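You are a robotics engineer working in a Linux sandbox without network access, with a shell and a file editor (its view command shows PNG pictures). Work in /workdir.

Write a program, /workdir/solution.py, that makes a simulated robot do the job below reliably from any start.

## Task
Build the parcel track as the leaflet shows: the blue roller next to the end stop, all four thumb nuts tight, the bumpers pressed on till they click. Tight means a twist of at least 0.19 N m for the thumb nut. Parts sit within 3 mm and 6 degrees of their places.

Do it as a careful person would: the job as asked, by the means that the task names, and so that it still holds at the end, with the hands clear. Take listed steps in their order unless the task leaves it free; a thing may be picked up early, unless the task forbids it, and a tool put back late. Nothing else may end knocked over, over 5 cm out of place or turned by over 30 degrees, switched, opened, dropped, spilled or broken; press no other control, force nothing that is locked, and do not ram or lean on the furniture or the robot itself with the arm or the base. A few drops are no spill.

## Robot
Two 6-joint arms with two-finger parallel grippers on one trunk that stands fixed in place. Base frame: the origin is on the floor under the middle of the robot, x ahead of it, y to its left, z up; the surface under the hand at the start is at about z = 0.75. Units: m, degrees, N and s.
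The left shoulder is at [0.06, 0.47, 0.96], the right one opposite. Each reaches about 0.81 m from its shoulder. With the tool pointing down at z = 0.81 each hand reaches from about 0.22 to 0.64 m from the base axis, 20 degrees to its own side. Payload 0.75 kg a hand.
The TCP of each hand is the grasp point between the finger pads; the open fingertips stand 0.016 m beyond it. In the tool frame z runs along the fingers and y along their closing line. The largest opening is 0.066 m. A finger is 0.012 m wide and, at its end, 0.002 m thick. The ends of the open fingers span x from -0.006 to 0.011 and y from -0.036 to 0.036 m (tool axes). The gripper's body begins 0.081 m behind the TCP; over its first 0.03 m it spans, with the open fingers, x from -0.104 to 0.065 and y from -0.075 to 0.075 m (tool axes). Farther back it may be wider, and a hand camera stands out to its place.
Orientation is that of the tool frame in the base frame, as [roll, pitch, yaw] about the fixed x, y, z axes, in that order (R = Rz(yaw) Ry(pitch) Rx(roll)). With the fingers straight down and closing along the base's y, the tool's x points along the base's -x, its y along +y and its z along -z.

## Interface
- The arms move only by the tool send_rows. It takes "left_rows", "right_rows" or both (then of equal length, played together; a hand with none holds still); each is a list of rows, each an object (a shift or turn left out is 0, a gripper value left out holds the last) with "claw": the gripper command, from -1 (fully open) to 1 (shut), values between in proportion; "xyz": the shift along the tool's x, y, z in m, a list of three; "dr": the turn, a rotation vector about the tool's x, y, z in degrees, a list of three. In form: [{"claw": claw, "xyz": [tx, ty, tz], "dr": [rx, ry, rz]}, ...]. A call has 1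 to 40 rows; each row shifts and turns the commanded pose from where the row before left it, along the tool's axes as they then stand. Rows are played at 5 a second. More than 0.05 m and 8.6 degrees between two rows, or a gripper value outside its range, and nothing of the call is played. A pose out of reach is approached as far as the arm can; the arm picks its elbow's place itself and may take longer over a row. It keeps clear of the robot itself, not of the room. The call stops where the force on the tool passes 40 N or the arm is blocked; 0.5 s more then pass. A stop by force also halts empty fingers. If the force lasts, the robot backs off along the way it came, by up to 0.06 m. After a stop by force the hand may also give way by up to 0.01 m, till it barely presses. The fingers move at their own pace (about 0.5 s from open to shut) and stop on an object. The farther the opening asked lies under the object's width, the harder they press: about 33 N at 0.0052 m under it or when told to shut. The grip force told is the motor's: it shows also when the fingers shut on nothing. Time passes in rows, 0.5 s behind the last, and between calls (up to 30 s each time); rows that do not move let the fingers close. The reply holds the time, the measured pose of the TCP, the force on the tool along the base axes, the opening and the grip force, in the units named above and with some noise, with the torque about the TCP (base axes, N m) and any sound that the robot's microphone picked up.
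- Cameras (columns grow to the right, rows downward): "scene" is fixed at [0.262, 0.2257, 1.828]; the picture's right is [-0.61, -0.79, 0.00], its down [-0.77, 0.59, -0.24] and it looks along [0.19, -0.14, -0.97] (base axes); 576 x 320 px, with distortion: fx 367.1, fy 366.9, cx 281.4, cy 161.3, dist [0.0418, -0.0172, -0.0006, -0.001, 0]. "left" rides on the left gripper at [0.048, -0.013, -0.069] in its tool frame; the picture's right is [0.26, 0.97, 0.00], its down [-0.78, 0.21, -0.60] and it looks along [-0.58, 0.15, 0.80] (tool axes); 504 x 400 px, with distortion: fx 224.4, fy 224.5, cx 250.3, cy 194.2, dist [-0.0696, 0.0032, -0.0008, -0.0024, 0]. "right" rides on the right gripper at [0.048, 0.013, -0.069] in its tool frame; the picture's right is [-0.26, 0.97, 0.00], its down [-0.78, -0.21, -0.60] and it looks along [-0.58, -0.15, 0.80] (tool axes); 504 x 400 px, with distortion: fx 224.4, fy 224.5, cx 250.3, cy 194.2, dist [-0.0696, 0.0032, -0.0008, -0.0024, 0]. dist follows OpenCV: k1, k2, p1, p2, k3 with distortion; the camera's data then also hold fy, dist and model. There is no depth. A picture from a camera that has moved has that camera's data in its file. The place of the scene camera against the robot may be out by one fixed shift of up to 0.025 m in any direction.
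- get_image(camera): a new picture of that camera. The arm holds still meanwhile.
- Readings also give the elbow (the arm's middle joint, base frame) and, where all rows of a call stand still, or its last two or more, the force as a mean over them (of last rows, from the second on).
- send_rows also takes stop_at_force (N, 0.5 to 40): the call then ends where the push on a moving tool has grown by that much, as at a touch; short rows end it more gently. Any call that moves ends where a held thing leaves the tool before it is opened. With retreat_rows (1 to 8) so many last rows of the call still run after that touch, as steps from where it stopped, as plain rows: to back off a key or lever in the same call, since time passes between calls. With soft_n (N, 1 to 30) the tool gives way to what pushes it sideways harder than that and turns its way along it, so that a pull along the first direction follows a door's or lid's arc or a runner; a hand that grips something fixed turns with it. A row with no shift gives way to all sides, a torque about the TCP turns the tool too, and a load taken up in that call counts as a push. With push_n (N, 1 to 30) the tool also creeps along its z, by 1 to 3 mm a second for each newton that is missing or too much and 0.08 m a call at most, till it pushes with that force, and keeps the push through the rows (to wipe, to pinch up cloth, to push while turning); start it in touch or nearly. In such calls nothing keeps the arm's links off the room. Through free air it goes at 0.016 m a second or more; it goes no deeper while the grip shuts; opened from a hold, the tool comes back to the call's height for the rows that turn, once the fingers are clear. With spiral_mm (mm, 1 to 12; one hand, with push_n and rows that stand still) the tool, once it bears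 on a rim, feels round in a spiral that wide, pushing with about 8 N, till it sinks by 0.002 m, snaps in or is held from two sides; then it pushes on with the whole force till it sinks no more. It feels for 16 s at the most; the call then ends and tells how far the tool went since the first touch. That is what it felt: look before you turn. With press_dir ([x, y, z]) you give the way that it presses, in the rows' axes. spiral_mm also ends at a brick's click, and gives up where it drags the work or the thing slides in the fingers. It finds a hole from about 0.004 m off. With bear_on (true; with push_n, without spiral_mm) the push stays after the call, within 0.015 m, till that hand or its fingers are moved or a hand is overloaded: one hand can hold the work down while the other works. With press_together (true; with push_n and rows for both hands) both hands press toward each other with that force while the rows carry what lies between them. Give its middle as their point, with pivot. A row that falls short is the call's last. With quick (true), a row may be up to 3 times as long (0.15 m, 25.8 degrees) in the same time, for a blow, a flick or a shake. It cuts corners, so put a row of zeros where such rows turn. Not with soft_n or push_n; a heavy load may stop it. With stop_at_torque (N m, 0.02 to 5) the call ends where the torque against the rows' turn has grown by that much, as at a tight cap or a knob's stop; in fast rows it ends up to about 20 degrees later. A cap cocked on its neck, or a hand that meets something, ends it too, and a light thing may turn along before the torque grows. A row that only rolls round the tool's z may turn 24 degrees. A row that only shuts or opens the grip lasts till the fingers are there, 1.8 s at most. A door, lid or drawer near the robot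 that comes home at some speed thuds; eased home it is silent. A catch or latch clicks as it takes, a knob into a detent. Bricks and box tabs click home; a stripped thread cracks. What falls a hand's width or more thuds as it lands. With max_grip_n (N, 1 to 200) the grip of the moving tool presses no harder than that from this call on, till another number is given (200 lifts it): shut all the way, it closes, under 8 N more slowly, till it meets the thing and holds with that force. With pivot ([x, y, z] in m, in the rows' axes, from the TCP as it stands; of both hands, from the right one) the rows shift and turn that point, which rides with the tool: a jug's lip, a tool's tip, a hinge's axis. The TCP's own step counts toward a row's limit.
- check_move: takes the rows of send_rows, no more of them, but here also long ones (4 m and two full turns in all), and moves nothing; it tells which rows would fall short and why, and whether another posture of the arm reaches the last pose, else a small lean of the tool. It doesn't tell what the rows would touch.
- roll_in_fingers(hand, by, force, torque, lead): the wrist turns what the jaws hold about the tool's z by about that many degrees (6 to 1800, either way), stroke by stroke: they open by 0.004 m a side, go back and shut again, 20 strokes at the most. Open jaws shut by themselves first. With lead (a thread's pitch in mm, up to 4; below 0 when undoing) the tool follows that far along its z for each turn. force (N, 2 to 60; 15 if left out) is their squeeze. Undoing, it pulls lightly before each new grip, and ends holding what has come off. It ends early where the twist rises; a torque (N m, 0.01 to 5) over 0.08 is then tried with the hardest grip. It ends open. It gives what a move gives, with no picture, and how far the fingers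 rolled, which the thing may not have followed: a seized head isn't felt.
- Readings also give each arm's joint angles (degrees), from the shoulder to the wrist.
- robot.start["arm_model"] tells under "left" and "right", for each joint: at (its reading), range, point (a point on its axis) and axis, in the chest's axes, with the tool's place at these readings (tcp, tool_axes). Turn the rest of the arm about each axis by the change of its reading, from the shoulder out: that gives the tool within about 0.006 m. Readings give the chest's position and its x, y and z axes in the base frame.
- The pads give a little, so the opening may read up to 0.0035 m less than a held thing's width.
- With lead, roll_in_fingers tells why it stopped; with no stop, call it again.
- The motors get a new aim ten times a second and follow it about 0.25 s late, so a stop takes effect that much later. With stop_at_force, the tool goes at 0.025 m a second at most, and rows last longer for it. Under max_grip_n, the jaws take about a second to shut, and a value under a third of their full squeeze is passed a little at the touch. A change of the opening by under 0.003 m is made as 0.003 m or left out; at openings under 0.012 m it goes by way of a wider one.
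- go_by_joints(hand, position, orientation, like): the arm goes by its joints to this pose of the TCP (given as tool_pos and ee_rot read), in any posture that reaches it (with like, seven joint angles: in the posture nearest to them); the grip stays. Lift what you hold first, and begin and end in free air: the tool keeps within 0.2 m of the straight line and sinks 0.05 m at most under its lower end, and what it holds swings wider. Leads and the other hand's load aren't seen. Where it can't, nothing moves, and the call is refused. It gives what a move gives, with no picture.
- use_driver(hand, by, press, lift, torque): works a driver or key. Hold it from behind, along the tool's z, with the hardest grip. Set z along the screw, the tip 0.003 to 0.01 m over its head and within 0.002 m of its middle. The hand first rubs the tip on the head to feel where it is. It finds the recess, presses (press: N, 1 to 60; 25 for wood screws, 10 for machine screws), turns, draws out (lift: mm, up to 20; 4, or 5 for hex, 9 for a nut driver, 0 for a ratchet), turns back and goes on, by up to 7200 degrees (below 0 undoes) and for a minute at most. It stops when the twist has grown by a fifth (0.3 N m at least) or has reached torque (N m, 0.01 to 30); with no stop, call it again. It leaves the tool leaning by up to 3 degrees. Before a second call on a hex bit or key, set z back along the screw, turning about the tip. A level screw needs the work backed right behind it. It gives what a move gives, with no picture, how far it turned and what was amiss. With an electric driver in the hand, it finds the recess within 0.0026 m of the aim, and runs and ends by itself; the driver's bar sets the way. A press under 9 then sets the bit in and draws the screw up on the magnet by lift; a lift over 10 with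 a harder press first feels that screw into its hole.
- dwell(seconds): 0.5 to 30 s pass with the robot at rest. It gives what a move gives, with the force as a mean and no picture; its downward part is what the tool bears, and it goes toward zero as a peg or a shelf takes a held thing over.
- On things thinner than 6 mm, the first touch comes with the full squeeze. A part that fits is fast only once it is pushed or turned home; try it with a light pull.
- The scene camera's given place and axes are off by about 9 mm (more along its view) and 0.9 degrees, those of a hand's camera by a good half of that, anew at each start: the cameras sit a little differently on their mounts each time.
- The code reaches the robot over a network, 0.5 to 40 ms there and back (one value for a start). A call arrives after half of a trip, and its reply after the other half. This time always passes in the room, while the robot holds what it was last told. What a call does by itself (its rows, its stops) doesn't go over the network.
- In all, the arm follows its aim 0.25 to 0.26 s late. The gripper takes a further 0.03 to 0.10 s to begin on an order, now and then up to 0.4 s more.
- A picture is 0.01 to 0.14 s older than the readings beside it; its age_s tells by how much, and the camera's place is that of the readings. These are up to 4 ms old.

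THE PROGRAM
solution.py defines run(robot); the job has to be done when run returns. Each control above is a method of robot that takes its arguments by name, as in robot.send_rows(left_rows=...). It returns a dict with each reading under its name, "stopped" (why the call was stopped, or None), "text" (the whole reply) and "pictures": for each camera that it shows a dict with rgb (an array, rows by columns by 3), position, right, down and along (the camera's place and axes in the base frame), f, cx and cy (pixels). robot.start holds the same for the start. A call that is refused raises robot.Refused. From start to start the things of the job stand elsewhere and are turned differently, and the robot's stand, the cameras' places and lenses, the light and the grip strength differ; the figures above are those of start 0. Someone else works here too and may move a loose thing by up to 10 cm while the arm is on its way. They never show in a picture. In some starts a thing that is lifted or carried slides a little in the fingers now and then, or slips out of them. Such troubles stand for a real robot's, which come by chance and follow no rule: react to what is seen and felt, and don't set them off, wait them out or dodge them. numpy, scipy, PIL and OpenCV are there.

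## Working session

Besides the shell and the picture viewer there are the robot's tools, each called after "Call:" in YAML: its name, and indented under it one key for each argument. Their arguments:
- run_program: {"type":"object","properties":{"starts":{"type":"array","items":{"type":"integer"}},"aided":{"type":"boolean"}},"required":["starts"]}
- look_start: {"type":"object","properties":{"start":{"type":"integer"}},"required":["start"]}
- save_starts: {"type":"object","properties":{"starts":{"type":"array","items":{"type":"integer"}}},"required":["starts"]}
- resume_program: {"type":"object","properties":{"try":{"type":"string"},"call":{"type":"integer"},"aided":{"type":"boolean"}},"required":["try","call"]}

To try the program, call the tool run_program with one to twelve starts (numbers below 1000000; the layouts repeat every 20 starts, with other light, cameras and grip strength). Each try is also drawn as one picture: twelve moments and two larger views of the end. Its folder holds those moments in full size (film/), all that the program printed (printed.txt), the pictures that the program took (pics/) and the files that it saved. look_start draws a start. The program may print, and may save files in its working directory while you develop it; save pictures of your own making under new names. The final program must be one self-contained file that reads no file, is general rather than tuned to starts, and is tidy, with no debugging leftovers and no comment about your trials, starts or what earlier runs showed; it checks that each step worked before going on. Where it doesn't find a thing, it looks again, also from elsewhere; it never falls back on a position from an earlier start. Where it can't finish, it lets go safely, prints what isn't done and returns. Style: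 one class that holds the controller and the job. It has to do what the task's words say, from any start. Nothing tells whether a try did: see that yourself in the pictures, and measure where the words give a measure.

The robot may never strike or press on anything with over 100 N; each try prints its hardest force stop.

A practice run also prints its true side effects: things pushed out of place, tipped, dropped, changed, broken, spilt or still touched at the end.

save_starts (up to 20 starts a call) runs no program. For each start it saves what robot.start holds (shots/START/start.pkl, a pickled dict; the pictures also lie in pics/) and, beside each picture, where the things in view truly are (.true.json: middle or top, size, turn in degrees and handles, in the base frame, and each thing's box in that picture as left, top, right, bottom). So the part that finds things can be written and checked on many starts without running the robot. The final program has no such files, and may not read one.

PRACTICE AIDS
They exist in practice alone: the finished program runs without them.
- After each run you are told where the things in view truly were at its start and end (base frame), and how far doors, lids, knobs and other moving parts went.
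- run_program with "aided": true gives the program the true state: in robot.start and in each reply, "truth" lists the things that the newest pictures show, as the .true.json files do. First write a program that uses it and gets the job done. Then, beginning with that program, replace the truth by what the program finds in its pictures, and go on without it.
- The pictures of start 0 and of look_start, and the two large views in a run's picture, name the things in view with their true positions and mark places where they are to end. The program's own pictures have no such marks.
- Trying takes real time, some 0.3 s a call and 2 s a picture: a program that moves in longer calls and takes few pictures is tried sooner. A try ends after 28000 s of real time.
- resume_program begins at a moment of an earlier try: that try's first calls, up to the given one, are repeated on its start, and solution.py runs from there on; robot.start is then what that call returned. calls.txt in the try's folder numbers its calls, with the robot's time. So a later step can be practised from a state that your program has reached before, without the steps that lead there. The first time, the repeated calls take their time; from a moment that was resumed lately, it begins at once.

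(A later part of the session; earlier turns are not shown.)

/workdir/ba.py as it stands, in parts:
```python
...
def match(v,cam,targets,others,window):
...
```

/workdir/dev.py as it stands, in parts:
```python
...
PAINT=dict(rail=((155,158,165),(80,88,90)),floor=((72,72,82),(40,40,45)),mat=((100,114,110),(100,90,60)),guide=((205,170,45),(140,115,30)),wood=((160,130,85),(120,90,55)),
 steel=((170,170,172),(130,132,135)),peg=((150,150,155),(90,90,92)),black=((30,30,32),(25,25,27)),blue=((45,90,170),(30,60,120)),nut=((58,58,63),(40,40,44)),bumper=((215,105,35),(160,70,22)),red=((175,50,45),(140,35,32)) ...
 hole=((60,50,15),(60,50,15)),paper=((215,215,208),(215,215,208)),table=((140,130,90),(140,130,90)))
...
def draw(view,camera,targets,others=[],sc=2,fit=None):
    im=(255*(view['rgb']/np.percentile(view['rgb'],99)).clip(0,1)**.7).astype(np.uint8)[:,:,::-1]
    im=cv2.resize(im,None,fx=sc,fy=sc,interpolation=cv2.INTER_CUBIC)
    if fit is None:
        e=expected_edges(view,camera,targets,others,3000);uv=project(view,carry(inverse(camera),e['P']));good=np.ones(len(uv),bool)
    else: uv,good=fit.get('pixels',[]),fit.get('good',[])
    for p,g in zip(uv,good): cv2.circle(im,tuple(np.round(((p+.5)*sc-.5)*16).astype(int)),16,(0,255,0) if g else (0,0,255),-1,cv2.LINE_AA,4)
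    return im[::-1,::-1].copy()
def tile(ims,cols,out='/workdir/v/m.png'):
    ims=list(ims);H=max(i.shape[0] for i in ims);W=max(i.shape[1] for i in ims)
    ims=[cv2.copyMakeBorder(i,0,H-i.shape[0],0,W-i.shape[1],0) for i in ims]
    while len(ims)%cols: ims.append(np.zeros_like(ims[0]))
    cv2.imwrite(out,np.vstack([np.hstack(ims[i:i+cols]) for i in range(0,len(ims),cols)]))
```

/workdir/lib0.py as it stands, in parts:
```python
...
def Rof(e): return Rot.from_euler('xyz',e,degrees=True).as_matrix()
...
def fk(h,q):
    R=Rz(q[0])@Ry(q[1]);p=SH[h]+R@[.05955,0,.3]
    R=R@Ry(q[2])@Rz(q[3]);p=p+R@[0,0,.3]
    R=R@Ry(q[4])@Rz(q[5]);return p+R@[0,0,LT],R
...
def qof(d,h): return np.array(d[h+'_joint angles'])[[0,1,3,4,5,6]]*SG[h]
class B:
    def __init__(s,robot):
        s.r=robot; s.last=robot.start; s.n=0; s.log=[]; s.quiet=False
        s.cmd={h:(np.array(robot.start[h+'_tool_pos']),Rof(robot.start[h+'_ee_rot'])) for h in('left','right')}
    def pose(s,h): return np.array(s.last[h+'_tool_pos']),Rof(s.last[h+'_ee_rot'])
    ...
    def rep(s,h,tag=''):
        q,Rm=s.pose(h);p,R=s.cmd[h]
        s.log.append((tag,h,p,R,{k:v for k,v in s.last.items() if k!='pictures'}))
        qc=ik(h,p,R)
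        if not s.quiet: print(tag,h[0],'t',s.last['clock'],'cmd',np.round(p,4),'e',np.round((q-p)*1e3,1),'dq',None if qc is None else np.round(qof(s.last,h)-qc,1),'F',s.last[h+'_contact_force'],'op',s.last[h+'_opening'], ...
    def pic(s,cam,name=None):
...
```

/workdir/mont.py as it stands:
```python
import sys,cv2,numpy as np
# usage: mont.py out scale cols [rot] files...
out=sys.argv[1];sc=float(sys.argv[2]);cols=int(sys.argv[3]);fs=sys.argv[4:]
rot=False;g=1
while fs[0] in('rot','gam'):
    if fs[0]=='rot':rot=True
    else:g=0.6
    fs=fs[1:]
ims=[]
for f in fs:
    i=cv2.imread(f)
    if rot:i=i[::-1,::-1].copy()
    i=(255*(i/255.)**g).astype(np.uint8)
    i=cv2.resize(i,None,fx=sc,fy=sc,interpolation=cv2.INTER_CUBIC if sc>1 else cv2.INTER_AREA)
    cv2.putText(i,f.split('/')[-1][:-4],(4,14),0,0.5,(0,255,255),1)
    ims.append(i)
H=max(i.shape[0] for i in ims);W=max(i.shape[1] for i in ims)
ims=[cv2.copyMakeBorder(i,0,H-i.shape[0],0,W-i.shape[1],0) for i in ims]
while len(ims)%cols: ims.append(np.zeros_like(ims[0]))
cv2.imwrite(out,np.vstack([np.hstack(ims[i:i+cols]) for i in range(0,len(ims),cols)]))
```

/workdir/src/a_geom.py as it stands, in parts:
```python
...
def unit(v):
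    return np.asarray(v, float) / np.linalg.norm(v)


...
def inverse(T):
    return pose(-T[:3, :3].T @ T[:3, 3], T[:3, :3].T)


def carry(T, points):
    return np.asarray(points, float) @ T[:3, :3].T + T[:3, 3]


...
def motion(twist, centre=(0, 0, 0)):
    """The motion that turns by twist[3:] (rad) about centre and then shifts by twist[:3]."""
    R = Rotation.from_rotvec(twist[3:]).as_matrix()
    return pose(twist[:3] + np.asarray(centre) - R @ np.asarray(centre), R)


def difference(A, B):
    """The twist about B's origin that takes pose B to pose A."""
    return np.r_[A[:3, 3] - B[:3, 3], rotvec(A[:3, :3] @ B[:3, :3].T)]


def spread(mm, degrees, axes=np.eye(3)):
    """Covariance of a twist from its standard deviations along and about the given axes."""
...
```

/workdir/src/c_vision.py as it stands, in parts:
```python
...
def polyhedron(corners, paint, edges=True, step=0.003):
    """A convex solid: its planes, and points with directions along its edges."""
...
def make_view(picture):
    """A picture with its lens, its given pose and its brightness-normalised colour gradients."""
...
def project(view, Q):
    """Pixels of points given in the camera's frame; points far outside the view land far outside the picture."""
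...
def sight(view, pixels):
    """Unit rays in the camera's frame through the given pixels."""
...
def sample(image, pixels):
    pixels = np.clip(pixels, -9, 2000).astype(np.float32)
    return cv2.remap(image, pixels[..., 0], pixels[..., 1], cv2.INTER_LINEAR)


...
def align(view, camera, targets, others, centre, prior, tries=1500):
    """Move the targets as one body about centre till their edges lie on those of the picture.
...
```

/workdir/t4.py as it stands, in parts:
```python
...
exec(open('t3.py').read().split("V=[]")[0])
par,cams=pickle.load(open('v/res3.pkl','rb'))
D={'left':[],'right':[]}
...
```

View /workdir/v/m.png

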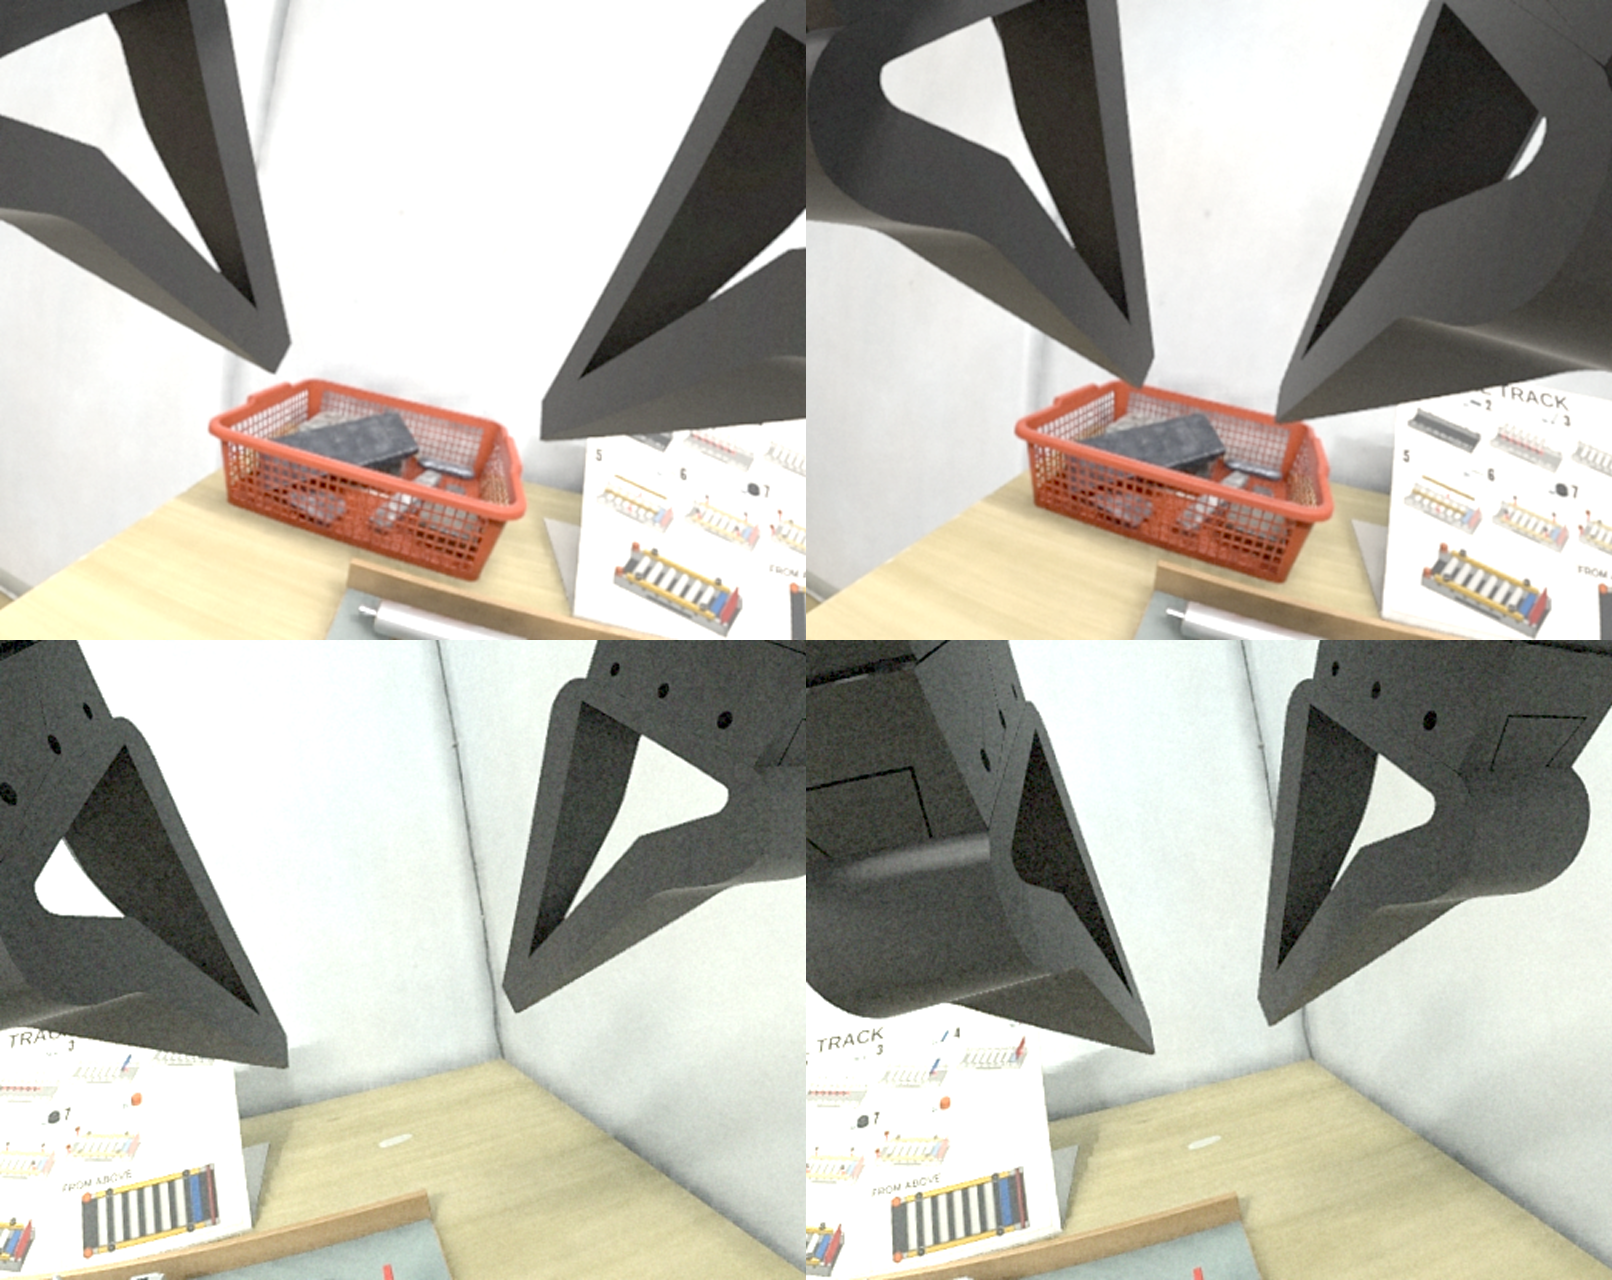

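```bash
cd /workdir && cat > t10.py <<'E'
from dev import *
from lib0 import Rof
from scipy.optimize import least_squares
def tool(d,h): return pose(d[h+'_tool_pos'],Rof(d[h+'_ee_rot']))
obs={(11,'left',-1,0,0):{1:dict(A=(290,343),B=(275,373),P=(257,307),K=(99,149)),-1:dict(A=(542,402),B=(543,440),P=(581,378),T=(776,27))},
(11,'left',0,806,0):{1:dict(A=(1153,357),B=(1143,388),P=(1131,322),K=(1007,157)),-1:dict(A=(1281,386),B=(1276,423),P=(1307,357),T=(1444,3),K=(1419,213))},
(13,'right',-1,0,640):{1:dict(A=(287,1035),B=(288,1067),P=(256,1013),T=(126,745),K=(125,917)),-1:dict(A=(504,987),B=(516,1012),P=(530,958),T=(583,702),K=(639,836))},
(13,'right',0,806,640):{1:dict(A=(1149,1026),B=(1154,1053),P=(1132,995),T=(1035,728),K=(1060,892)),-1:dict(A=(1258,997),B=(1270,1025),P=(1280,969),T=(1310,704),K=(1360,848))}}
names='ABPTK';D=[]
for (s,h,c,ox,oy),o in obs.items():
    d=pickle.load(open(f'runs/005_start{s}/fing_{h}_{c}.pkl','rb'));v=make_view(d['pictures'][h]);C=inverse(tool(d['prev'],h))@v['given'];op=d['prev'][h+'_opening'];print(op,C[:3,3])
    for sg in o:
        for n,p in o[sg].items(): D.append((0 if s==11 else 1,v,C,op,sg,names.index(n),np.array([503,399])-((np.array(p)-(ox,oy)+.5)/1.6-.5)))
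def res(x):
    P=x[:15].reshape(5,3);tw=x[15:].reshape(2,6);r=[]
    for i,v,C,op,sg,k,uv in D:
        Q=P[k]*[1,sg,1]+[0,sg*op/2,0];r.append((project(v,carry(inverse(motion(tw[i],C[:3,3])@C),Q))-uv)/.5)
    return np.r_[np.ravel(r),(tw/([.004]*3+[.008]*3)).ravel(),(P[0,2]-.016)/.0003,(P[1,2]-.016)/.001]
x=np.r_[0,0,.016,.01,0,.016,0,0,0,-.01,0,-.05,.015,0,-.03,np.zeros(12)]
r=least_squares(res,x,x_scale=1e-3);print(r.x[:15].reshape(5,3)*1e3,r.x[15:].reshape(2,6)*1e3,np.round(r.fun,1))
E
python3 t10.py
```

```text
0.066 [ 0.0487 -0.0122 -0.0694]
0.033 [ 0.0486 -0.0121 -0.0698]
0.066 [ 0.0471  0.0128 -0.0705]
0.033 [ 0.047   0.0133 -0.0704]
[[  0.3159  -0.0965  15.9341]
 [  9.326    0.1764  16.5963]
 [  2.1806   2.5416  -0.8723]
 [-16.5444   7.2697 -54.4408]
 [ 11.1003   6.1701 -42.6753]] [[ -5.0093   0.9706   6.7477 -10.0142   7.2055  -3.7131]
 [  5.0092  -1.6526  -4.5769   3.3979  -5.8161 -17.3015]] [-0.8 -0.5 -0.2  0.1 -0.7  0.9  0.1  2.8 -2.1  0.5  1.1  1.6 -1.9  2.2 -0.1  2.7 -1.8 -0.9  2.3 -1.2  1.3  0.4 -0.7 -1.2  0.2 -1.1  0.4  0.9  2.9 -3.1  1.  -2.2 -0.8
 -1.5  2.8  0.1  2.3  1.5  0.5  0.9  2.8 -1.7 -4.2  0.9  0.8 -1.7  0.2 -2.8  1.2  1.4  1.9  1.4 -1.6  0.4 -1.3  4.7 -0.2  1.2  0.9 -3.7 -0.9 -0.9  0.5 -1.2 -1.8 -2.5
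 -0.1 -1.4  1.7  0.9 -0.7  0.6 -1.8  1.6 -1.3  0.2  1.7 -1.3  0.9 -0.5  1.3 -0.4 -1.1  0.4 -0.7 -2.2 -0.2  0.6]
```

```bash
cd /workdir && cat >> t10.py <<'E'
lines={(11,'left',-1,0,0):{1:dict(I=[(224,0),(257,170)],O=[(0,222),(140,297)]),-1:dict(I=[(730,48),(640,217)],O=[(700,427),(800,418)])},
(11,'left',0,806,0):{1:dict(I=[(1116,0),(1135,180)],O=[(880,226),(1010,306)]),-1:dict(I=[(1425,20),(1353,203)],O=[(1400,399),(1540,370)])},
(13,'right',-1,0,640):{1:dict(I=[(150,742),(220,890)],O=[(30,1009),(160,1038)]),-1:dict(I=[(553,700),(529,843)],O=[(720,900),(620,955)])},
(13,'right',0,806,640):{1:dict(I=[(1040,720),(1095,873)],O=[(950,1004),(1050,1028)]),-1:dict(I=[(1289,705),(1273,850)],O=[(1450,903),(1360,964)])}}
E2=[]
for (s,h,c,ox,oy),o in lines.items():
    d=pickle.load(open(f'runs/005_start{s}/fing_{h}_{c}.pkl','rb'));v=make_view(d['pictures'][h]);C=inverse(tool(d['prev'],h))@v['given'];op=d['prev'][h+'_opening']
    for sg in o:
        for n,ps in o[sg].items():
            for p in ps: E2.append((0 if s==11 else 1,v,C,op,sg,'IO'.index(n),sight(v,np.array([503,399])-((np.array(p)-(ox,oy)+.5)/1.6-.5))))
def res2(x):
    P=x[:15].reshape(5,3);tw=x[15:27].reshape(2,6);r=[]
    L=[(P[0],np.r_[x[27:29],-.05]),(P[1]+[0,.002,0],np.r_[x[29:31],-.03])]
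    for i,v,C,op,sg,k,ray in E2:
        a,b=[carry(inverse(motion(tw[i],C[:3,3])@C),Q*[1,sg,1]+[0,sg*op/2,0]) for Q in L[k]]
        r.append(unit(np.cross(a,b))@ray*224/.7)
    return np.r_[res(x[:27]),r]
r=least_squares(res2,np.r_[r.x,-.015,.003,.02,.02],x_scale=1e-3);print(r.x[:15].reshape(5,3)*1e3,r.x[15:27].reshape(2,6)*1e3,r.x[27:]*1e3,np.round(r.fun[-32:],1))
E
python3 t10.py | tail -9; python3 mont.py v/m.png 1.5 2 rot gam runs/005_start13/other0.png runs/005_start13/other1.png runs/005_start11/fing_left_0.6.png runs/005_start13/fing_right_0.6.png 2>&1 | tail -1; ls runs/005_start1*/*.png
```

```text
 [  5.0092  -1.6526  -4.5769   3.3979  -5.8161 -17.3015]] [-0.8 -0.5 -0.2  0.1 -0.7  0.9  0.1  2.8 -2.1  0.5  1.1  1.6 -1.9  2.2 -0.1  2.7 -1.8 -0.9  2.3 -1.2  1.3  0.4 -0.7 -1.2  0.2 -1.1  0.4  0.9  2.9 -3.1  1.  -2.2 -0.8
 -1.5  2.8  0.1  2.3  1.5  0.5  0.9  2.8 -1.7 -4.2  0.9  0.8 -1.7  0.2 -2.8  1.2  1.4  1.9  1.4 -1.6  0.4 -1.3  4.7 -0.2  1.2  0.9 -3.7 -0.9 -0.9  0.5 -1.2 -1.8 -2.5
 -0.1 -1.4  1.7  0.9 -0.7  0.6 -1.8  1.6 -1.3  0.2  1.7 -1.3  0.9 -0.5  1.3 -0.4 -1.1  0.4 -0.7 -2.2 -0.2  0.6]
[[  0.0488  -0.0667  15.9489]
 [  9.1097   0.2256  16.4816]
 [  1.9783   2.6321  -0.9834]
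 [-16.7921   7.3826 -54.756 ]
 [ 11.0142   6.1539 -43.0134]] [[ -5.1306   1.0779   6.3721  -9.4446   8.1767  -1.2382]
 [  5.1307  -2.175   -4.9895   0.6053  -6.2804 -23.8313]] [-26.0394   7.2918  18.0352  21.2726] [-1.9  0.8 -4.7  0.5  1.  -2.5  0.8  2.4 -1.   0.2 -0.4  2.5  1.1 -0.7 -2.  -1.5  1.9  4.   6.2  5.1  0.3 -0.2  4.3  0.5 -1.5 -0.4 -6.2 -2.1  0.5 -1.3 -3.4 -3.7]
TypeError: 'NoneType' object is not subscriptable
runs/005_start11/film.png
runs/005_start11/fing_left_-1.png
runs/005_start11/fing_left_0.6.png
runs/005_start11/fing_left_0.png
runs/005_start11/fing_left_1.png
runs/005_start11/fing_right_-1.png
runs/005_start11/fing_right_0.6.png
runs/005_start11/fing_right_0.png
runs/005_start11/fing_right_1.png
runs/005_start11/other0.png
runs/005_start11/other1.png
runs/005_start13/film.png
runs/005_start13/fing_left_-1.png
runs/005_start13/fing_left_0.6.png
runs/005_start13/fing_left_0.png
runs/005_start13/fing_left_1.png
runs/005_start13/fing_right_-1.png
runs/005_start13/fing_right_0.6.png
runs/005_start13/fing_right_0.png
runs/005_start13/fing_right_1.png
```

```bash
cd /workdir && python3 mont.py v/m.png 1.5 2 rot gam runs/005_start11/other0.png runs/005_start11/other1.png runs/005_start11/fing_left_0.6.png runs/005_start13/fing_right_0.6.png
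```

```text
(no output)
```

View /workdir/v/m.png

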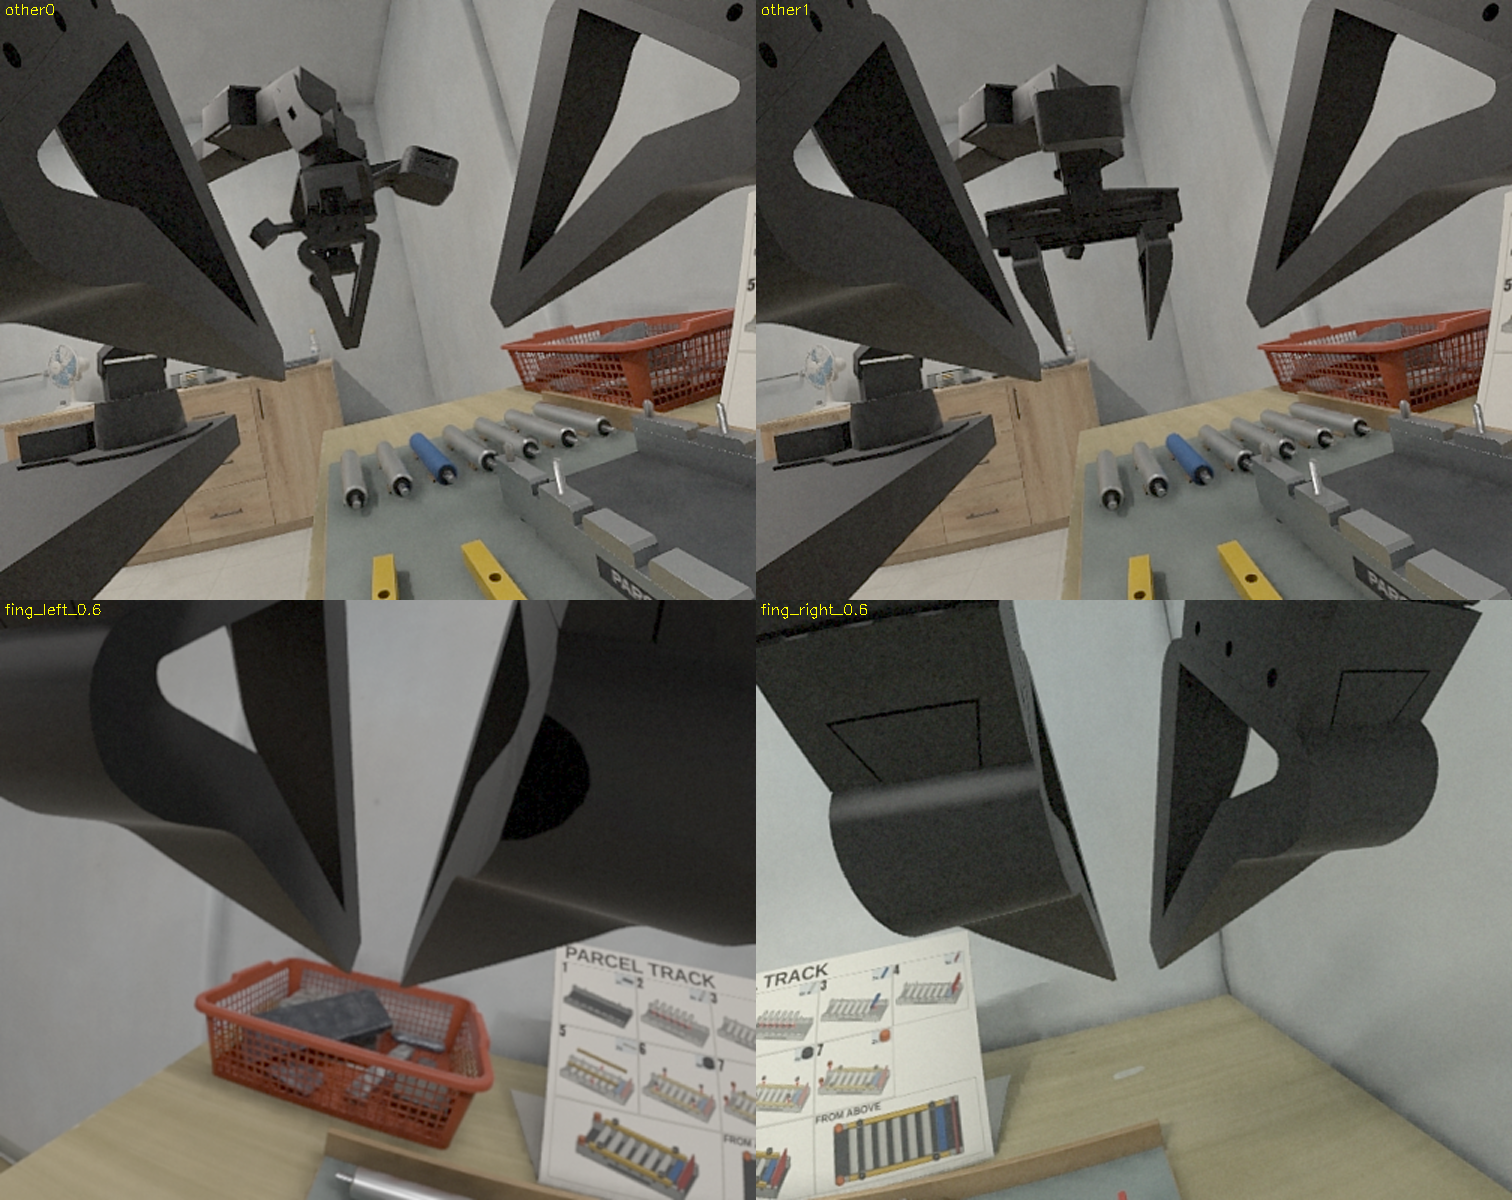

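```bash
cd /workdir && cat > t11.py <<'E'
from ba import *
import dev
from lib0 import Rof
def tool(d,h): return pose(d[h+'_tool_pos'],Rof(d[h+'_ee_rot']))
dev.PAINT.update(finger=((25,25,25),(25,25,25)),sky=((120,120,115),(120,120,115)))
def lines(segs,step=0.001):
    P=[];T=[]
    for a,b,n in segs:
        a,b=np.array(a),np.array(b);P.append(a+np.outer((np.arange(n)+.5)/n,b-a));T.append(np.tile(unit(b-a),(n,1)))
    return np.vstack(P),np.vstack(T)
def finger(p,sg,op):
    f=lambda v:np.array(v)*[1,sg,1]+[0,sg*(op/2+p['y0']),0]
    A=(p['ax'],0,.016);Bq=(p['bx'],0,p['bz']);B2=(p['bx'],p['by'],p['bz']);A2=(p['ix'],p['iy'],-.05);C=(p['cx'],p['cy'],-.025)
    s=polyhedron(f([A,Bq,B2,(p['ax'],.002,.016),A2,(p['ix'],.022,-.05),C,(p['cx'],.0075,-.025),(.012,.008,-.05),(.012,.022,-.05)]),'finger',edges=False)
    s['points'],s['tangents']=lines([(f(A),f(np.array(A)+0.6*(np.array(A2)-A)),40),(f(A),f(Bq),12),(f(B2),f(np.array(B2)+.8*(np.array(C)-B2)),40)])
    return s
par=dict(ax=0,bx=.0091,bz=.016,by=.001,ix=-.026,iy=.0073,cx=.0171,cy=.0193,y0=0)
SKY=[([box((-9,9),(-9,9),(.3,.4),'sky',edges=False)],pose())]
def load():
    V=[]
    for s in range(20):
        d=pickle.load(open(f'shots/{s}/start.pkl','rb'))
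        for h in('left','right'):
            v=make_view(d['pictures'][h]);v['C']=inverse(tool(d,h))@v['given'];v['op']=d[h+'_opening'];v['k']=(s,h);V.append(v)
    for s in(11,13):
        for h in('left','right'):
            for c in(-1,0):
                d=pickle.load(open(f'runs/005_start{s}/fing_{h}_{c}.pkl','rb'));v=make_view(d['pictures'][h]);v['C']=inverse(tool(d['prev'],h))@v['given'];v['op']=d['prev'][h+'_opening'];v['k']=(s,h);V.append(v)
    return V
if __name__=='__main__':
  V=load();ims=[];D=[]
  for v in V:
    tg=[([finger(par,sg,v['op']) for sg in(1,-1)],pose())];c=v['C'][:3,3]
    fit=align(v,v['C'],tg,SKY,c,spread(4,.5),tries=4000);v['cam']=inverse(motion(fit['twist'],c))@v['C']
    d=difference(v['cam'],v['C']);print(v['k'],'%.2f'%fit['share'],fit['count'],np.round(d[:3]*1e3,1),np.round(np.degrees(d[3:]),1));D.append(v['cam'])
    ims.append(draw(v,v['cam'],tg,SKY,sc=.66,fit=fit))
  pickle.dump(D,open('v/fcam.pkl','wb'))
  tile(ims[:20],5)
E
time python3 t11.py
```

```text
(0, 'left') 0.87 133 [ 2.6 -2.4 -7.6] [-0.2  0.2 -1. ]
(0, 'right') 0.50 81 [1.3 1.6 3.8] [ 0.3  0.2 -0.2]
(1, 'left') 0.90 143 [ 4.5 -3.6 -5.1] [-0.   0.6 -0.4]
(1, 'right') 0.87 136 [ 1.2  3.4 -0.7] [-0.1 -0.1  0.8]
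(2, 'left') 0.82 130 [ 1.6  1.  -3.4] [-0.2  0.3  0.7]
(2, 'right') 0.91 148 [0.2 2.7 4.4] [0.5 0.6 0.5]
(3, 'left') 0.88 141 [ 0.8  0.2 -5.2] [-0.2 -0.3 -0.4]
(3, 'right') 0.91 143 [ 3.2 -3.  -1.9] [0.3 0.1 0.2]
(4, 'left') 0.87 136 [ 4.  -6.4 -5.6] [-0.3 -0.  -0.6]
(4, 'right') 0.86 142 [2.5 2.2 3.1] [ 0.1 -0.   0.1]
(5, 'left') 0.84 143 [-6.4  1.   7.6] [-0.2  0.1 -0.2]
(5, 'right') 0.87 142 [-1.9 -1.1 -1.1] [0.6 0.4 0.5]
(6, 'left') 0.90 138 [ 3.9 -0.  -5.6] [-0.7  0.2  0.2]
(6, 'right') 0.31 53 [-12.3  -7.3   8.4] [0.4 0.2 0. ]
(7, 'left') 0.89 131 [  6.1  -0.7 -10.8] [ 0.2 -0.3 -0.8]
(7, 'right') 0.90 134 [ 3.7  1.2 -8.6] [0.2 0.2 0.1]
(8, 'left') 0.88 141 [-0.5  3.   2.3] [ 0.1  0.1 -0.6]
(8, 'right') 0.91 146 [2.8 3.4 2.5] [0.2 0.3 0.3]
(9, 'left') 0.93 134 [  3.8  -5.9 -10.7] [-0.   0.6 -0.2]
(9, 'right') 0.90 147 [-0.3 -3.6  3.8] [0.  0.4 0.3]
(10, 'left') 0.88 148 [-5.6  0.2  2.3] [ 0.1  0.6 -0.5]
(10, 'right') 0.94 143 [ 2.6 -3.  -4.8] [0.1 0.3 0.2]
(11, 'left') 0.86 145 [-5.   0.6  4. ] [-0.5  0.4 -0.3]
(11, 'right') 0.89 140 [4.1 6.3 0.7] [0.2 0.6 0.3]
(12, 'left') 0.87 143 [3.5 2.7 3.4] [-0.1  0.4 -0.3]
(12, 'right') 0.91 146 [ 2.1 -1.2  0.6] [0.2 0.5 0.1]
(13, 'left') 0.88 126 [  3.7  -1.9 -11. ] [ 0.1  0.3 -0.3]
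(13, 'right') 0.88 130 [ 3.9  0.3 -6.8] [ 0.8 -0.2  0.1]
(14, 'left') 0.88 137 [ 2.2  0.8 -5.4] [-0.2  0.5 -0.4]
(14, 'right') 0.86 140 [ 1.7 -3.5  3.8] [-0.2 -0.   0.4]
(15, 'left') 0.87 149 [-7.2 -0.8  5.2] [-0.4  0.3 -0.3]
(15, 'right') 0.91 138 [ 3.1  4.8 -1.7] [0.1 0.7 0.8]
(16, 'left') 0.91 143 [-1.1 -5.7 -6.7] [-0.2  0.3 -0.6]
(16, 'right') 0.92 139 [ 3.8  5.6 -4.5] [0.1 0.7 0.9]
(17, 'left') 0.90 141 [ 3.3 -2.4 -3.6] [-0.4  0.2  0.2]
(17, 'right') 0.79 130 [ 1.8 -1.9  1.7] [-0.4  0.2  0.6]
(18, 'left') 0.85 141 [-1.7  3.4 -3.3] [-0.2 -0.1  0.1]
(18, 'right') 0.85 140 [-4.3 -4.1  0.9] [0.5 0.7 0.3]
(19, 'left') 0.92 135 [ 5.1 -9.  -7.9] [-0.2  0.6 -0.1]
(19, 'right') 0.84 133 [3.9 3.  3.3] [ 0.4  0.5 -0.1]
(11, 'left') 0.89 147 [-5.3  0.8  4.7] [-0.4  0.5 -0.2]
(11, 'left') 0.93 150 [-4.9  0.3  4.4] [-0.6  0.4 -0.3]
(11, 'right') 0.93 148 [5.8 6.4 0.5] [0.2 0.6 0.4]
(11, 'right') 0.85 132 [5.  4.1 3.2] [ 0.   0.4 -0.5]
(13, 'left') 0.98 145 [  3.   -2.2 -10.7] [-0.1  0.3 -0.2]
(13, 'left') 1.00 138 [  3.5  -1.9 -11.2] [ 0.   0.  -0.3]
(13, 'right') 0.97 144 [ 4.7  0.6 -6.7] [ 0.7 -0.1  0.1]
(13, 'right') 0.98 137 [ 5.1  0.4 -7.9] [ 0.7 -0.1  0.2]
real	0m17.459s
user	0m16.317s
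sys	0m1.138s
```

View /workdir/v/m.png

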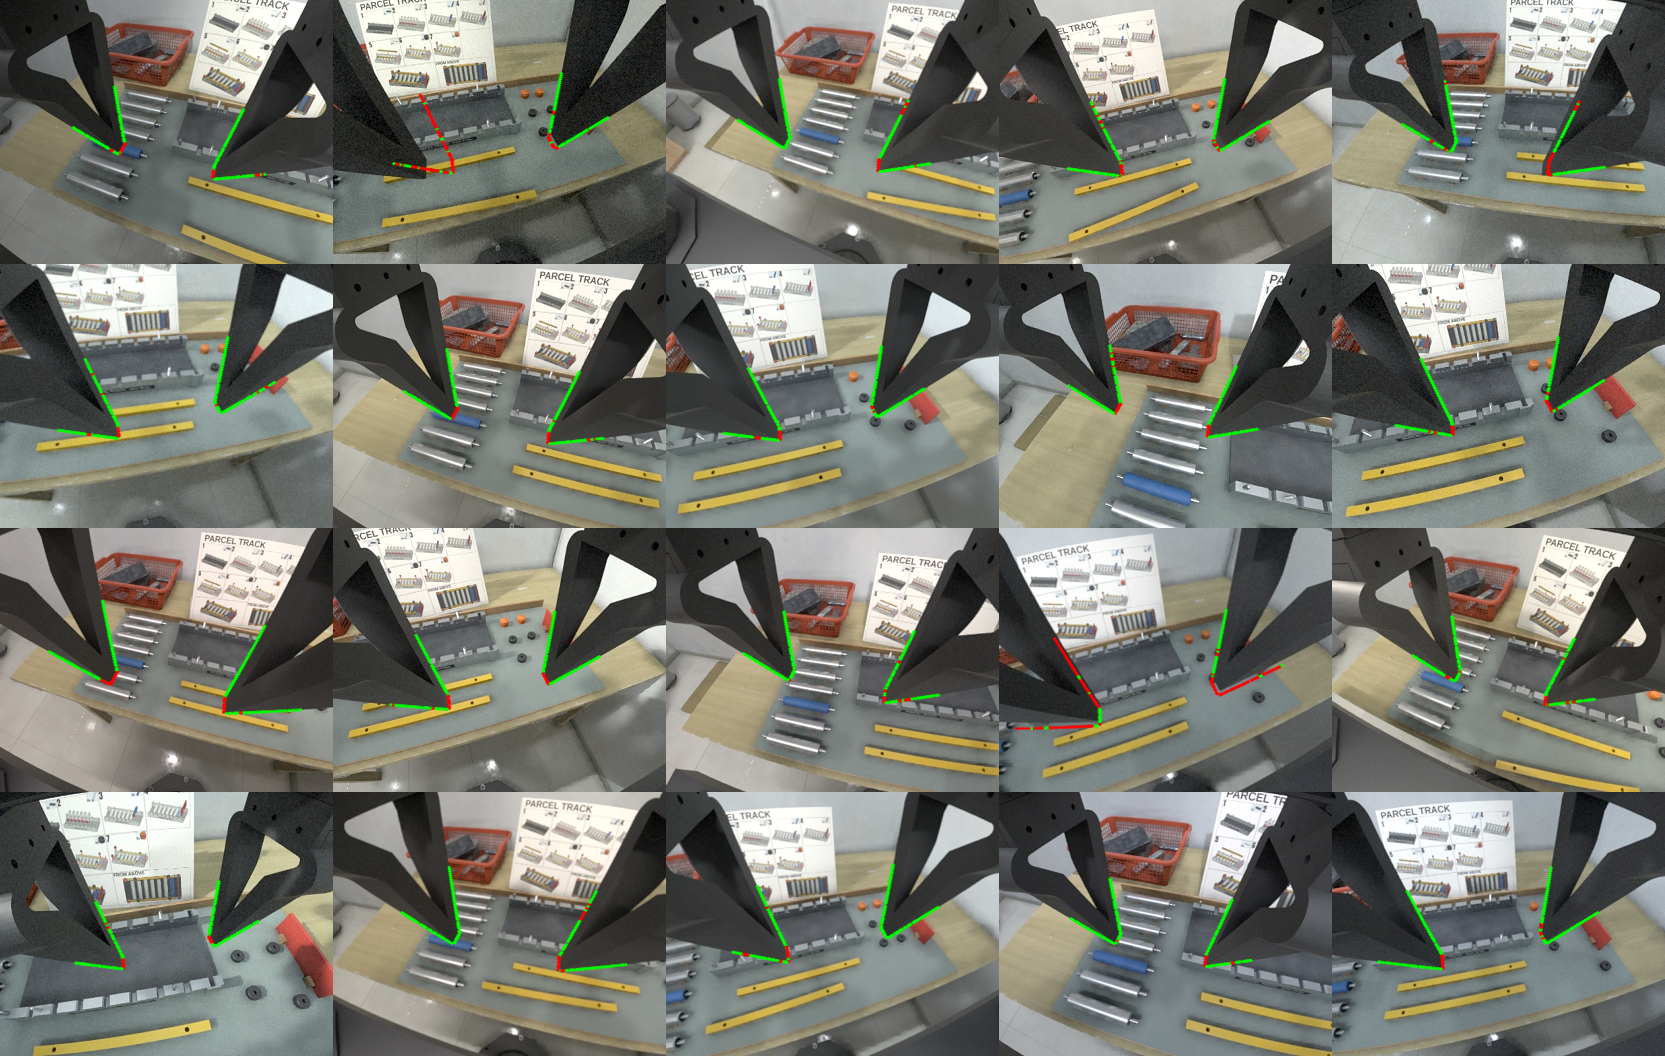

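```bash
cd /workdir && cat > t12.py <<'E'
from t11 import *
V=load();D=pickle.load(open('v/fcam.pkl','rb'))
for v,c in zip(V,D): v['cam']=c
V=[v for i,v in enumerate(V) if i not in(1,13,4,35,43)]
keys=sorted({v['k'] for v in V});tw={k:np.mean([difference(v['cam'],v['C']) for v in V if v['k']==k],0) for k in keys}
free=list(par);n=len(free)
mod=lambda p,v:[([finger(p,sg,v['op']) for sg in(1,-1)],pose())]
Pi=np.linalg.inv(spread(4,.35))
for w in(6,5,4,4,3,3,2,2,2):
    B=[]
    for v in V:
        c=v['C'][:3,3];v['cam']=motion(tw[v['k']],c)@v['C']
        idx,J,miss,trust,allP=match(v,v['cam'],mod(par,v),SKY,w)
        Js=[(((np.vstack([s['points'] for s in mod({**par,k:par[k]+1e-5},v)[0][0]])-allP)[idx]/1e-5)*J[:,:3]).sum(1) for k in free]
        B.append((np.hstack([np.array(Js).T,-J]),miss,trust,keys.index(v['k'])))
    dx=np.zeros(n+6*len(keys))
    for _ in range(4):
        H=np.zeros((len(dx),)*2);g=np.zeros(len(dx));H[:n,:n]=np.eye(n)/.002**2;sh=[]
        for i,k in enumerate(keys): s=slice(n+6*i,n+6*i+6);H[s,s]+=Pi;g[s]-=Pi@tw[k]
        for A,miss,trust,i in B:
            ii=np.r_[np.arange(n),n+6*i+np.arange(6)];left=miss-A@dx[ii];wt=trust/(1+(left/(0.3*w))**2)**2/(0.4*w)**2/3
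            H[np.ix_(ii,ii)]+=(A.T*wt)@A;g[ii]+=(A.T*wt)@miss;sh.append(((trust>0)&(abs(left)<.6)).mean())
        dx=np.linalg.solve(H,g)
    for k,d in zip(free,dx): par[k]+=d
    for i,k in enumerate(keys): tw[k]=tw[k]+dx[n+6*i:n+6*i+6]
    print(' '.join('%s=%.2f'%(k,par[k]*1e3) for k in free),np.mean(sh))
print(np.sqrt(np.diag(np.linalg.inv(H)))[:n+6]*1e3)
T=np.array(list(tw.values()))*np.r_[[1e3]*3,[57.3]*3];print(T.mean(0),T.std(0));print(np.round(sh,2))
for h in('left','right'):
    T=np.array([t for k,t in tw.items() if k[1]==h])*np.r_[[1e3]*3,[57.3]*3];print(T.mean(0),T.std(0))
    C=np.array([difference(v['C'],V[0 if h=='left' else 2]['C']) for v in V if v['k'][1]==h])*np.r_[[1e3]*3,[57.3]*3];print(' given',C.mean(0),C.std(0))
tile([draw(v,v['cam'],mod(par,v),SKY,sc=1.6) for v in (V[-1],V[-3],V[-5],V[5])],2)
E
time python3 t12.py
```

```text
ax=-1.64 bx=7.69 bz=15.96 by=2.81 ix=-25.32 iy=6.45 cx=16.19 cy=20.12 y0=-0.19 0.8058669423274267
ax=-2.00 bx=7.30 bz=16.05 by=3.21 ix=-25.53 iy=6.45 cx=15.81 cy=20.40 y0=-0.13 0.8359408852265687
ax=-2.13 bx=7.18 bz=16.06 by=3.21 ix=-25.64 iy=6.45 cx=15.69 cy=20.39 y0=-0.11 0.865881137437131
ax=-2.17 bx=7.13 bz=16.07 by=3.22 ix=-25.66 iy=6.44 cx=15.65 cy=20.38 y0=-0.10 0.8692893001505364
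ax=-2.20 bx=7.12 bz=16.06 by=3.16 ix=-25.63 iy=6.41 cx=15.64 cy=20.34 y0=-0.09 0.8740754175811533
ax=-2.20 bx=7.11 bz=16.06 by=3.17 ix=-25.61 iy=6.39 cx=15.63 cy=20.33 y0=-0.09 0.875926794932329
ax=-2.21 bx=7.11 bz=16.05 by=3.13 ix=-25.55 iy=6.36 cx=15.64 cy=20.28 y0=-0.08 0.8776831735287811
ax=-2.20 bx=7.11 bz=16.05 by=3.16 ix=-25.52 iy=6.35 cx=15.64 cy=20.28 y0=-0.09 0.8787961597291042
ax=-2.19 bx=7.11 bz=16.04 by=3.16 ix=-25.52 iy=6.35 cx=15.65 cy=20.29 y0=-0.09 0.880237692432881
[0.58   0.5815 0.2379 0.5002 0.6677 0.2284 0.5828 0.6155 0.099  0.6506 0.5138 0.4786 4.2883 4.7579 3.1646]
[-0.0021 -0.3849 -0.2002  0.012  -0.0008 -0.0248] [3.4052 3.1795 5.0105 0.1713 0.1448 0.2604]
[0.93 0.96 0.95 0.93 0.94 0.94 0.97 0.94 0.93 0.96 0.94 0.89 0.99 0.94 0.92 0.97 0.96 0.96 0.96 0.64 0.94 0.94 0.99 0.33 0.44 0.94 0.94 0.98 0.93 0.97 0.9  0.92 0.96
 0.91 0.9  0.96 0.98 0.75 0.11 0.97 0.8  0.71 0.97]
[-0.5625 -0.64   -1.6235  0.0294 -0.0258 -0.0545] [4.0863 3.1593 5.5786 0.1765 0.1403 0.2714]
 given [ 0.9371  0.0389 -0.2302  0.0606  0.0482 -0.0835] [0.5614 0.5256 0.2568 0.042  0.0682 0.0587]
[ 0.6242 -0.0998  1.3906 -0.0074  0.0271  0.0084] [2.2693 3.1778 3.6862 0.1631 0.1447 0.2431]
 given [-0.4769  0.2822 -0.2554 -0.0192  0.0203  0.022 ] [0.4998 0.3223 0.3086 0.0435 0.056  0.0594]
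real	0m5.535s
user	0m4.277s
sys	0m0.456s
```

```bash
cd /workdir && python3 - <<'E'
from lib0 import *
import json
for s in range(0,20,3):
    d=pickle.load(open(f'shots/{s}/start.pkl','rb'))
    print(s,d['chest position'],np.round(np.array(d['chest axes'])-np.eye(3),4).ravel().any(),[ (np.round((fk(h,qof(d,h))[0]-d[h+'_tool_pos'])*1e3,1)) for h in('left','right')],sorted({t['centre'][2] for t in json.load(open(f'shots/{s}/pics/000_scene.true.json'))['things']}))
print(d.keys());print(d['arm_model']['left']);print({k:v for k,v in d['pictures']['left'].items() if k!='rgb'})
for s in(11,13):
  for h in('left','right'):
    L=[l for l in pickle.load(open(f'runs/005_start{s}/log.pkl','rb')) if l[1]==h]
    E=np.array([np.r_[(fk(h,qof(l[4],h))[0]-l[4][h+'_tool_pos'])*1e3,Rot.from_matrix(fk(h,qof(l[4],h))[1]@Rof(l[4][h+'_ee_rot']).T).as_rotvec(degrees=True)] for l in L])
    print(s,h,E.mean(0),E.std(0))
print(L[-3][4]['text'])
E
```

```text
0 [0.0001, 0.0, 0.96] False [array([ 0.3, -0. , -0.1]), array([ 0.2, -0.2, -0.4])] [0.765, 0.767, 0.769, 0.771, 0.789]
3 [-0.0001, -0.0, 0.9599] True [array([-0. ,  0.4, -0.1]), array([ 0.1, -0.1, -0.4])] [0.765, 0.767, 0.769, 0.771, 0.789]
6 [0.0001, -0.0002, 0.9599] True [array([-0.2, -0. ,  0.3]), array([0.3, 0.2, 0.4])] [0.765, 0.767, 0.769, 0.771, 0.789]
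9 [0.0001, -0.0002, 0.9599] True [array([-0.1, -0. , -0.3]), array([ 0.2,  0.4, -0. ])] [0.765, 0.767, 0.769, 0.771, 0.789]
12 [0.0002, 0.0002, 0.96] True [array([-0.3, -0.4, -0.1]), array([ 0.5, -0.1, -0.3])] [0.765, 0.767, 0.769, 0.771, 0.789]
15 [-0.0001, 0.0001, 0.96] False [array([-0.1, -0.2, -0. ]), array([-0. , -0.3,  0.3])] [0.765, 0.767, 0.769, 0.771, 0.789]
18 [-0.0001, -0.0, 0.96] True [array([-0.1, -0.1,  0.3]), array([ 0. ,  0.2, -0.2])] [0.765, 0.767, 0.769, 0.771, 0.789]
dict_keys(['stopped', 'text', 'clock', 'left_tool_pos', 'left_ee_rot', 'left_contact_force', 'left_torque', 'left_opening', 'left_gripper_force', 'left_joint angles', 'left_elbow', 'right_tool_pos', 'right_ee_rot', 'right_contact_force', 'right_torque', 'right_opening', 'right_gripper_force', 'right_joint angles', 'right_elbow', 'chest position', 'chest axes', 'pictures', 'arm_model'])
{'at': [39.42, 2.53, 0.01, 84.42, -0.03, 93.92, 39.22], 'range': [[-175.0, 175.0], [-104.0, 70.0], [0.0, 0.0], [2.0, 178.0], [-175.0, 175.0], [-105.0, 126.0], [-175.0, 175.0]], 'point': [[0.06, 0.47, -0.048], [0.06, 0.47, 0.0], [0.06, 0.47, 0.0], [0.1162, 0.4238, 0.2971], [0.2705, 0.297, 0.3077], [0.3476, 0.2336, 0.313], [0.3464, 0.2346, 0.2083]], 'axis': [[0.0, 0.0, -1.0], [0.635, 0.7725, 0.0], [0.0, 0.0, 0.0], [0.635, 0.7725, 0.0], [-0.7714, 0.6341, -0.0532], [0.635, 0.7725, 0.0006], [0.0114, -0.0101, 0.9999]], 'slides': [False, False, False, False, False, False, False], 'tcp': [0.3454, 0.2356, 0.1133], 'tool_axes': [[-0.9999, 0.0026, 0.0106], [0.0027, 0.9999, 0.01], [-0.0106, 0.0101, -0.9999]]}
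{'position': array([0.2992, 0.222 , 1.1427]), 'right': array([-0.2547,  0.967 ,  0.0127]), 'down': array([0.7828, 0.1984, 0.5898]), 'along': array([ 0.5678,  0.1602, -0.8075]), 'f': 224.4, 'cx': 250.3, 'cy': 194.2, 'fy': 224.5, 'dist': array([-0.0696,  0.0032, -0.0008, -0.0024,  0.    ]), 'model': 'radial', 'age_s': 0.049}
11 left [-0.0614 -0.02   -0.079   0.0253  0.0304 -0.0466] [0.1981 0.2811 0.3148 0.0485 0.0508 0.0542]
11 right [-0.0716 -0.0163 -0.1097 -0.0278  0.0412  0.0432] [0.1946 0.3004 0.3079 0.047  0.0515 0.0526]
13 left [-0.0364  0.0071 -0.0905  0.0217  0.0312 -0.0458] [0.1911 0.2723 0.3173 0.0512 0.0531 0.0467]
13 right [-0.0412 -0.0008 -0.1116 -0.0282  0.0387  0.0441] [0.2112 0.2803 0.3034 0.0481 0.0534 0.0506]
clock: 269.1
left_tool_pos: [0.4136, 0.2978, 0.8744]
left_ee_rot: [169.0, -7.1, 148.3]
left_contact_force: [-5.2, 3.2, 0.8]
left_torque: [0.12, 0.14, 0.03]
left_opening: 0.066
left_gripper_force: 0.1
left_joint angles: [31.5, 19.8, 0.0, 100.9, -12.0, 66.8, 4.6]
left_elbow: [0.1942, 0.3882, 1.2221]
right_tool_pos: [0.4149, -0.297, 0.8752]
right_ee_rot: [-169.1, -6.9, -148.1]
right_contact_force: [-5.2, -2.3, 1.2]
right_torque: [-0.12, 0.18, -0.04]
right_opening: 0.066
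right_gripper_force: 0.0
right_joint angles: [31.5, 19.8, 0.0, 100.6, -11.9, 66.9, 4.3]
right_elbow: [0.1949, -0.3879, 1.222]
left joints allow a turn about the tool's z of: [180.0, -170.0]
right joints allow a turn about the tool's z of: [170.0, -180.0]
chest position: [0.0, -0.0002, 0.96]
chest axes: [[1.0, 0.0, 0.0], [0.0, 1.0, 0.0], [0.0, 0.0, 1.0]]
```

```bash
cd /workdir && cat > t13.py <<'E'
from dev import *
par,cams=pickle.load(open('v/res3.pkl','rb'))
def ortho(v,cam,x0,x1,y0,y1,z,res):
    X,Y=np.meshgrid(np.arange(x1,x0,-res),np.arange(y1,y0,-res),indexing='ij')
    uv=project(v,carry(inverse(cam),np.stack([X,Y,0*X+z],-1)))
    im=sample(v['rgb'],uv);im=(255*(im/np.percentile(v['rgb'],99)).clip(0,1)**.7).astype(np.uint8)[:,:,::-1].copy()
    for x in np.arange(np.ceil(x0/.02)*.02,x1,.02): cv2.putText(im,'%.2f'%x,(0,int((x1-x)/res)+4),0,.35,(0,255,255))
    for y in np.arange(np.ceil(y0/.02)*.02,y1,.02): cv2.putText(im,'|%.2f'%y,(int((y1-y)/res),12),0,.35,(0,255,255))
    return im
ims=[]
for f,cam in cams.items():
    h='left' if 'left' in f else 'right';v=make_view(pickle.load(open(f,'rb'))['pictures'][h]);print(f[-14:],cam[:3,3])
    if h=='left' and cam[1,3]>.3 and len(ims)<2: ims.append(ortho(v,cam,.2,.5,.28,.52,.762,.0004))
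    if h=='right' and cam[1,3]<-.2 and len(ims)<4: ims.append(ortho(v,cam,.25,.55,-.42,-.18,.762,.0004))
tile(ims,2)
E
python3 t13.py
```

```text
/p000_left.pkl [0.3578 0.1893 1.0071]
/p001_left.pkl [0.3588 0.1878 0.9222]
/p002_left.pkl [0.4265 0.2091 0.9162]
/p003_left.pkl [0.4738 0.2076 0.9082]
/p004_left.pkl [0.3574 0.0987 0.9056]
/p005_left.pkl [0.4361 0.0975 0.9075]
/p006_left.pkl [0.2941 0.168  0.8639]
/p007_left.pkl [0.4218 0.1863 0.8551]
/p008_left.pkl [0.3859 0.3135 0.9112]
/p009_left.pkl [0.4666 0.3209 0.9064]
/p010_left.pkl [0.4071 0.2174 0.9566]
/p012_left.pkl [0.3614 0.2875 0.9743]
/p014_left.pkl [0.3781 0.4375 0.8926]
/p015_left.pkl [0.2874 0.1917 0.8788]
p016_right.pkl [ 0.352  -0.0921  1.0181]
p017_right.pkl [ 0.3524 -0.0915  0.9335]
p018_right.pkl [ 0.4222 -0.1138  0.9276]
p019_right.pkl [ 0.4668 -0.1133  0.9172]
p020_right.pkl [ 0.3522 -0.0046  0.9281]
p021_right.pkl [ 0.4305 -0.0036  0.9139]
p022_right.pkl [ 0.2884 -0.0723  0.8689]
p023_right.pkl [ 0.4089 -0.0979  0.8585]
p024_right.pkl [ 0.3854 -0.2248  0.9181]
p025_right.pkl [ 0.4579 -0.2368  0.912 ]
p026_right.pkl [ 0.3983 -0.1328  0.9598]
```

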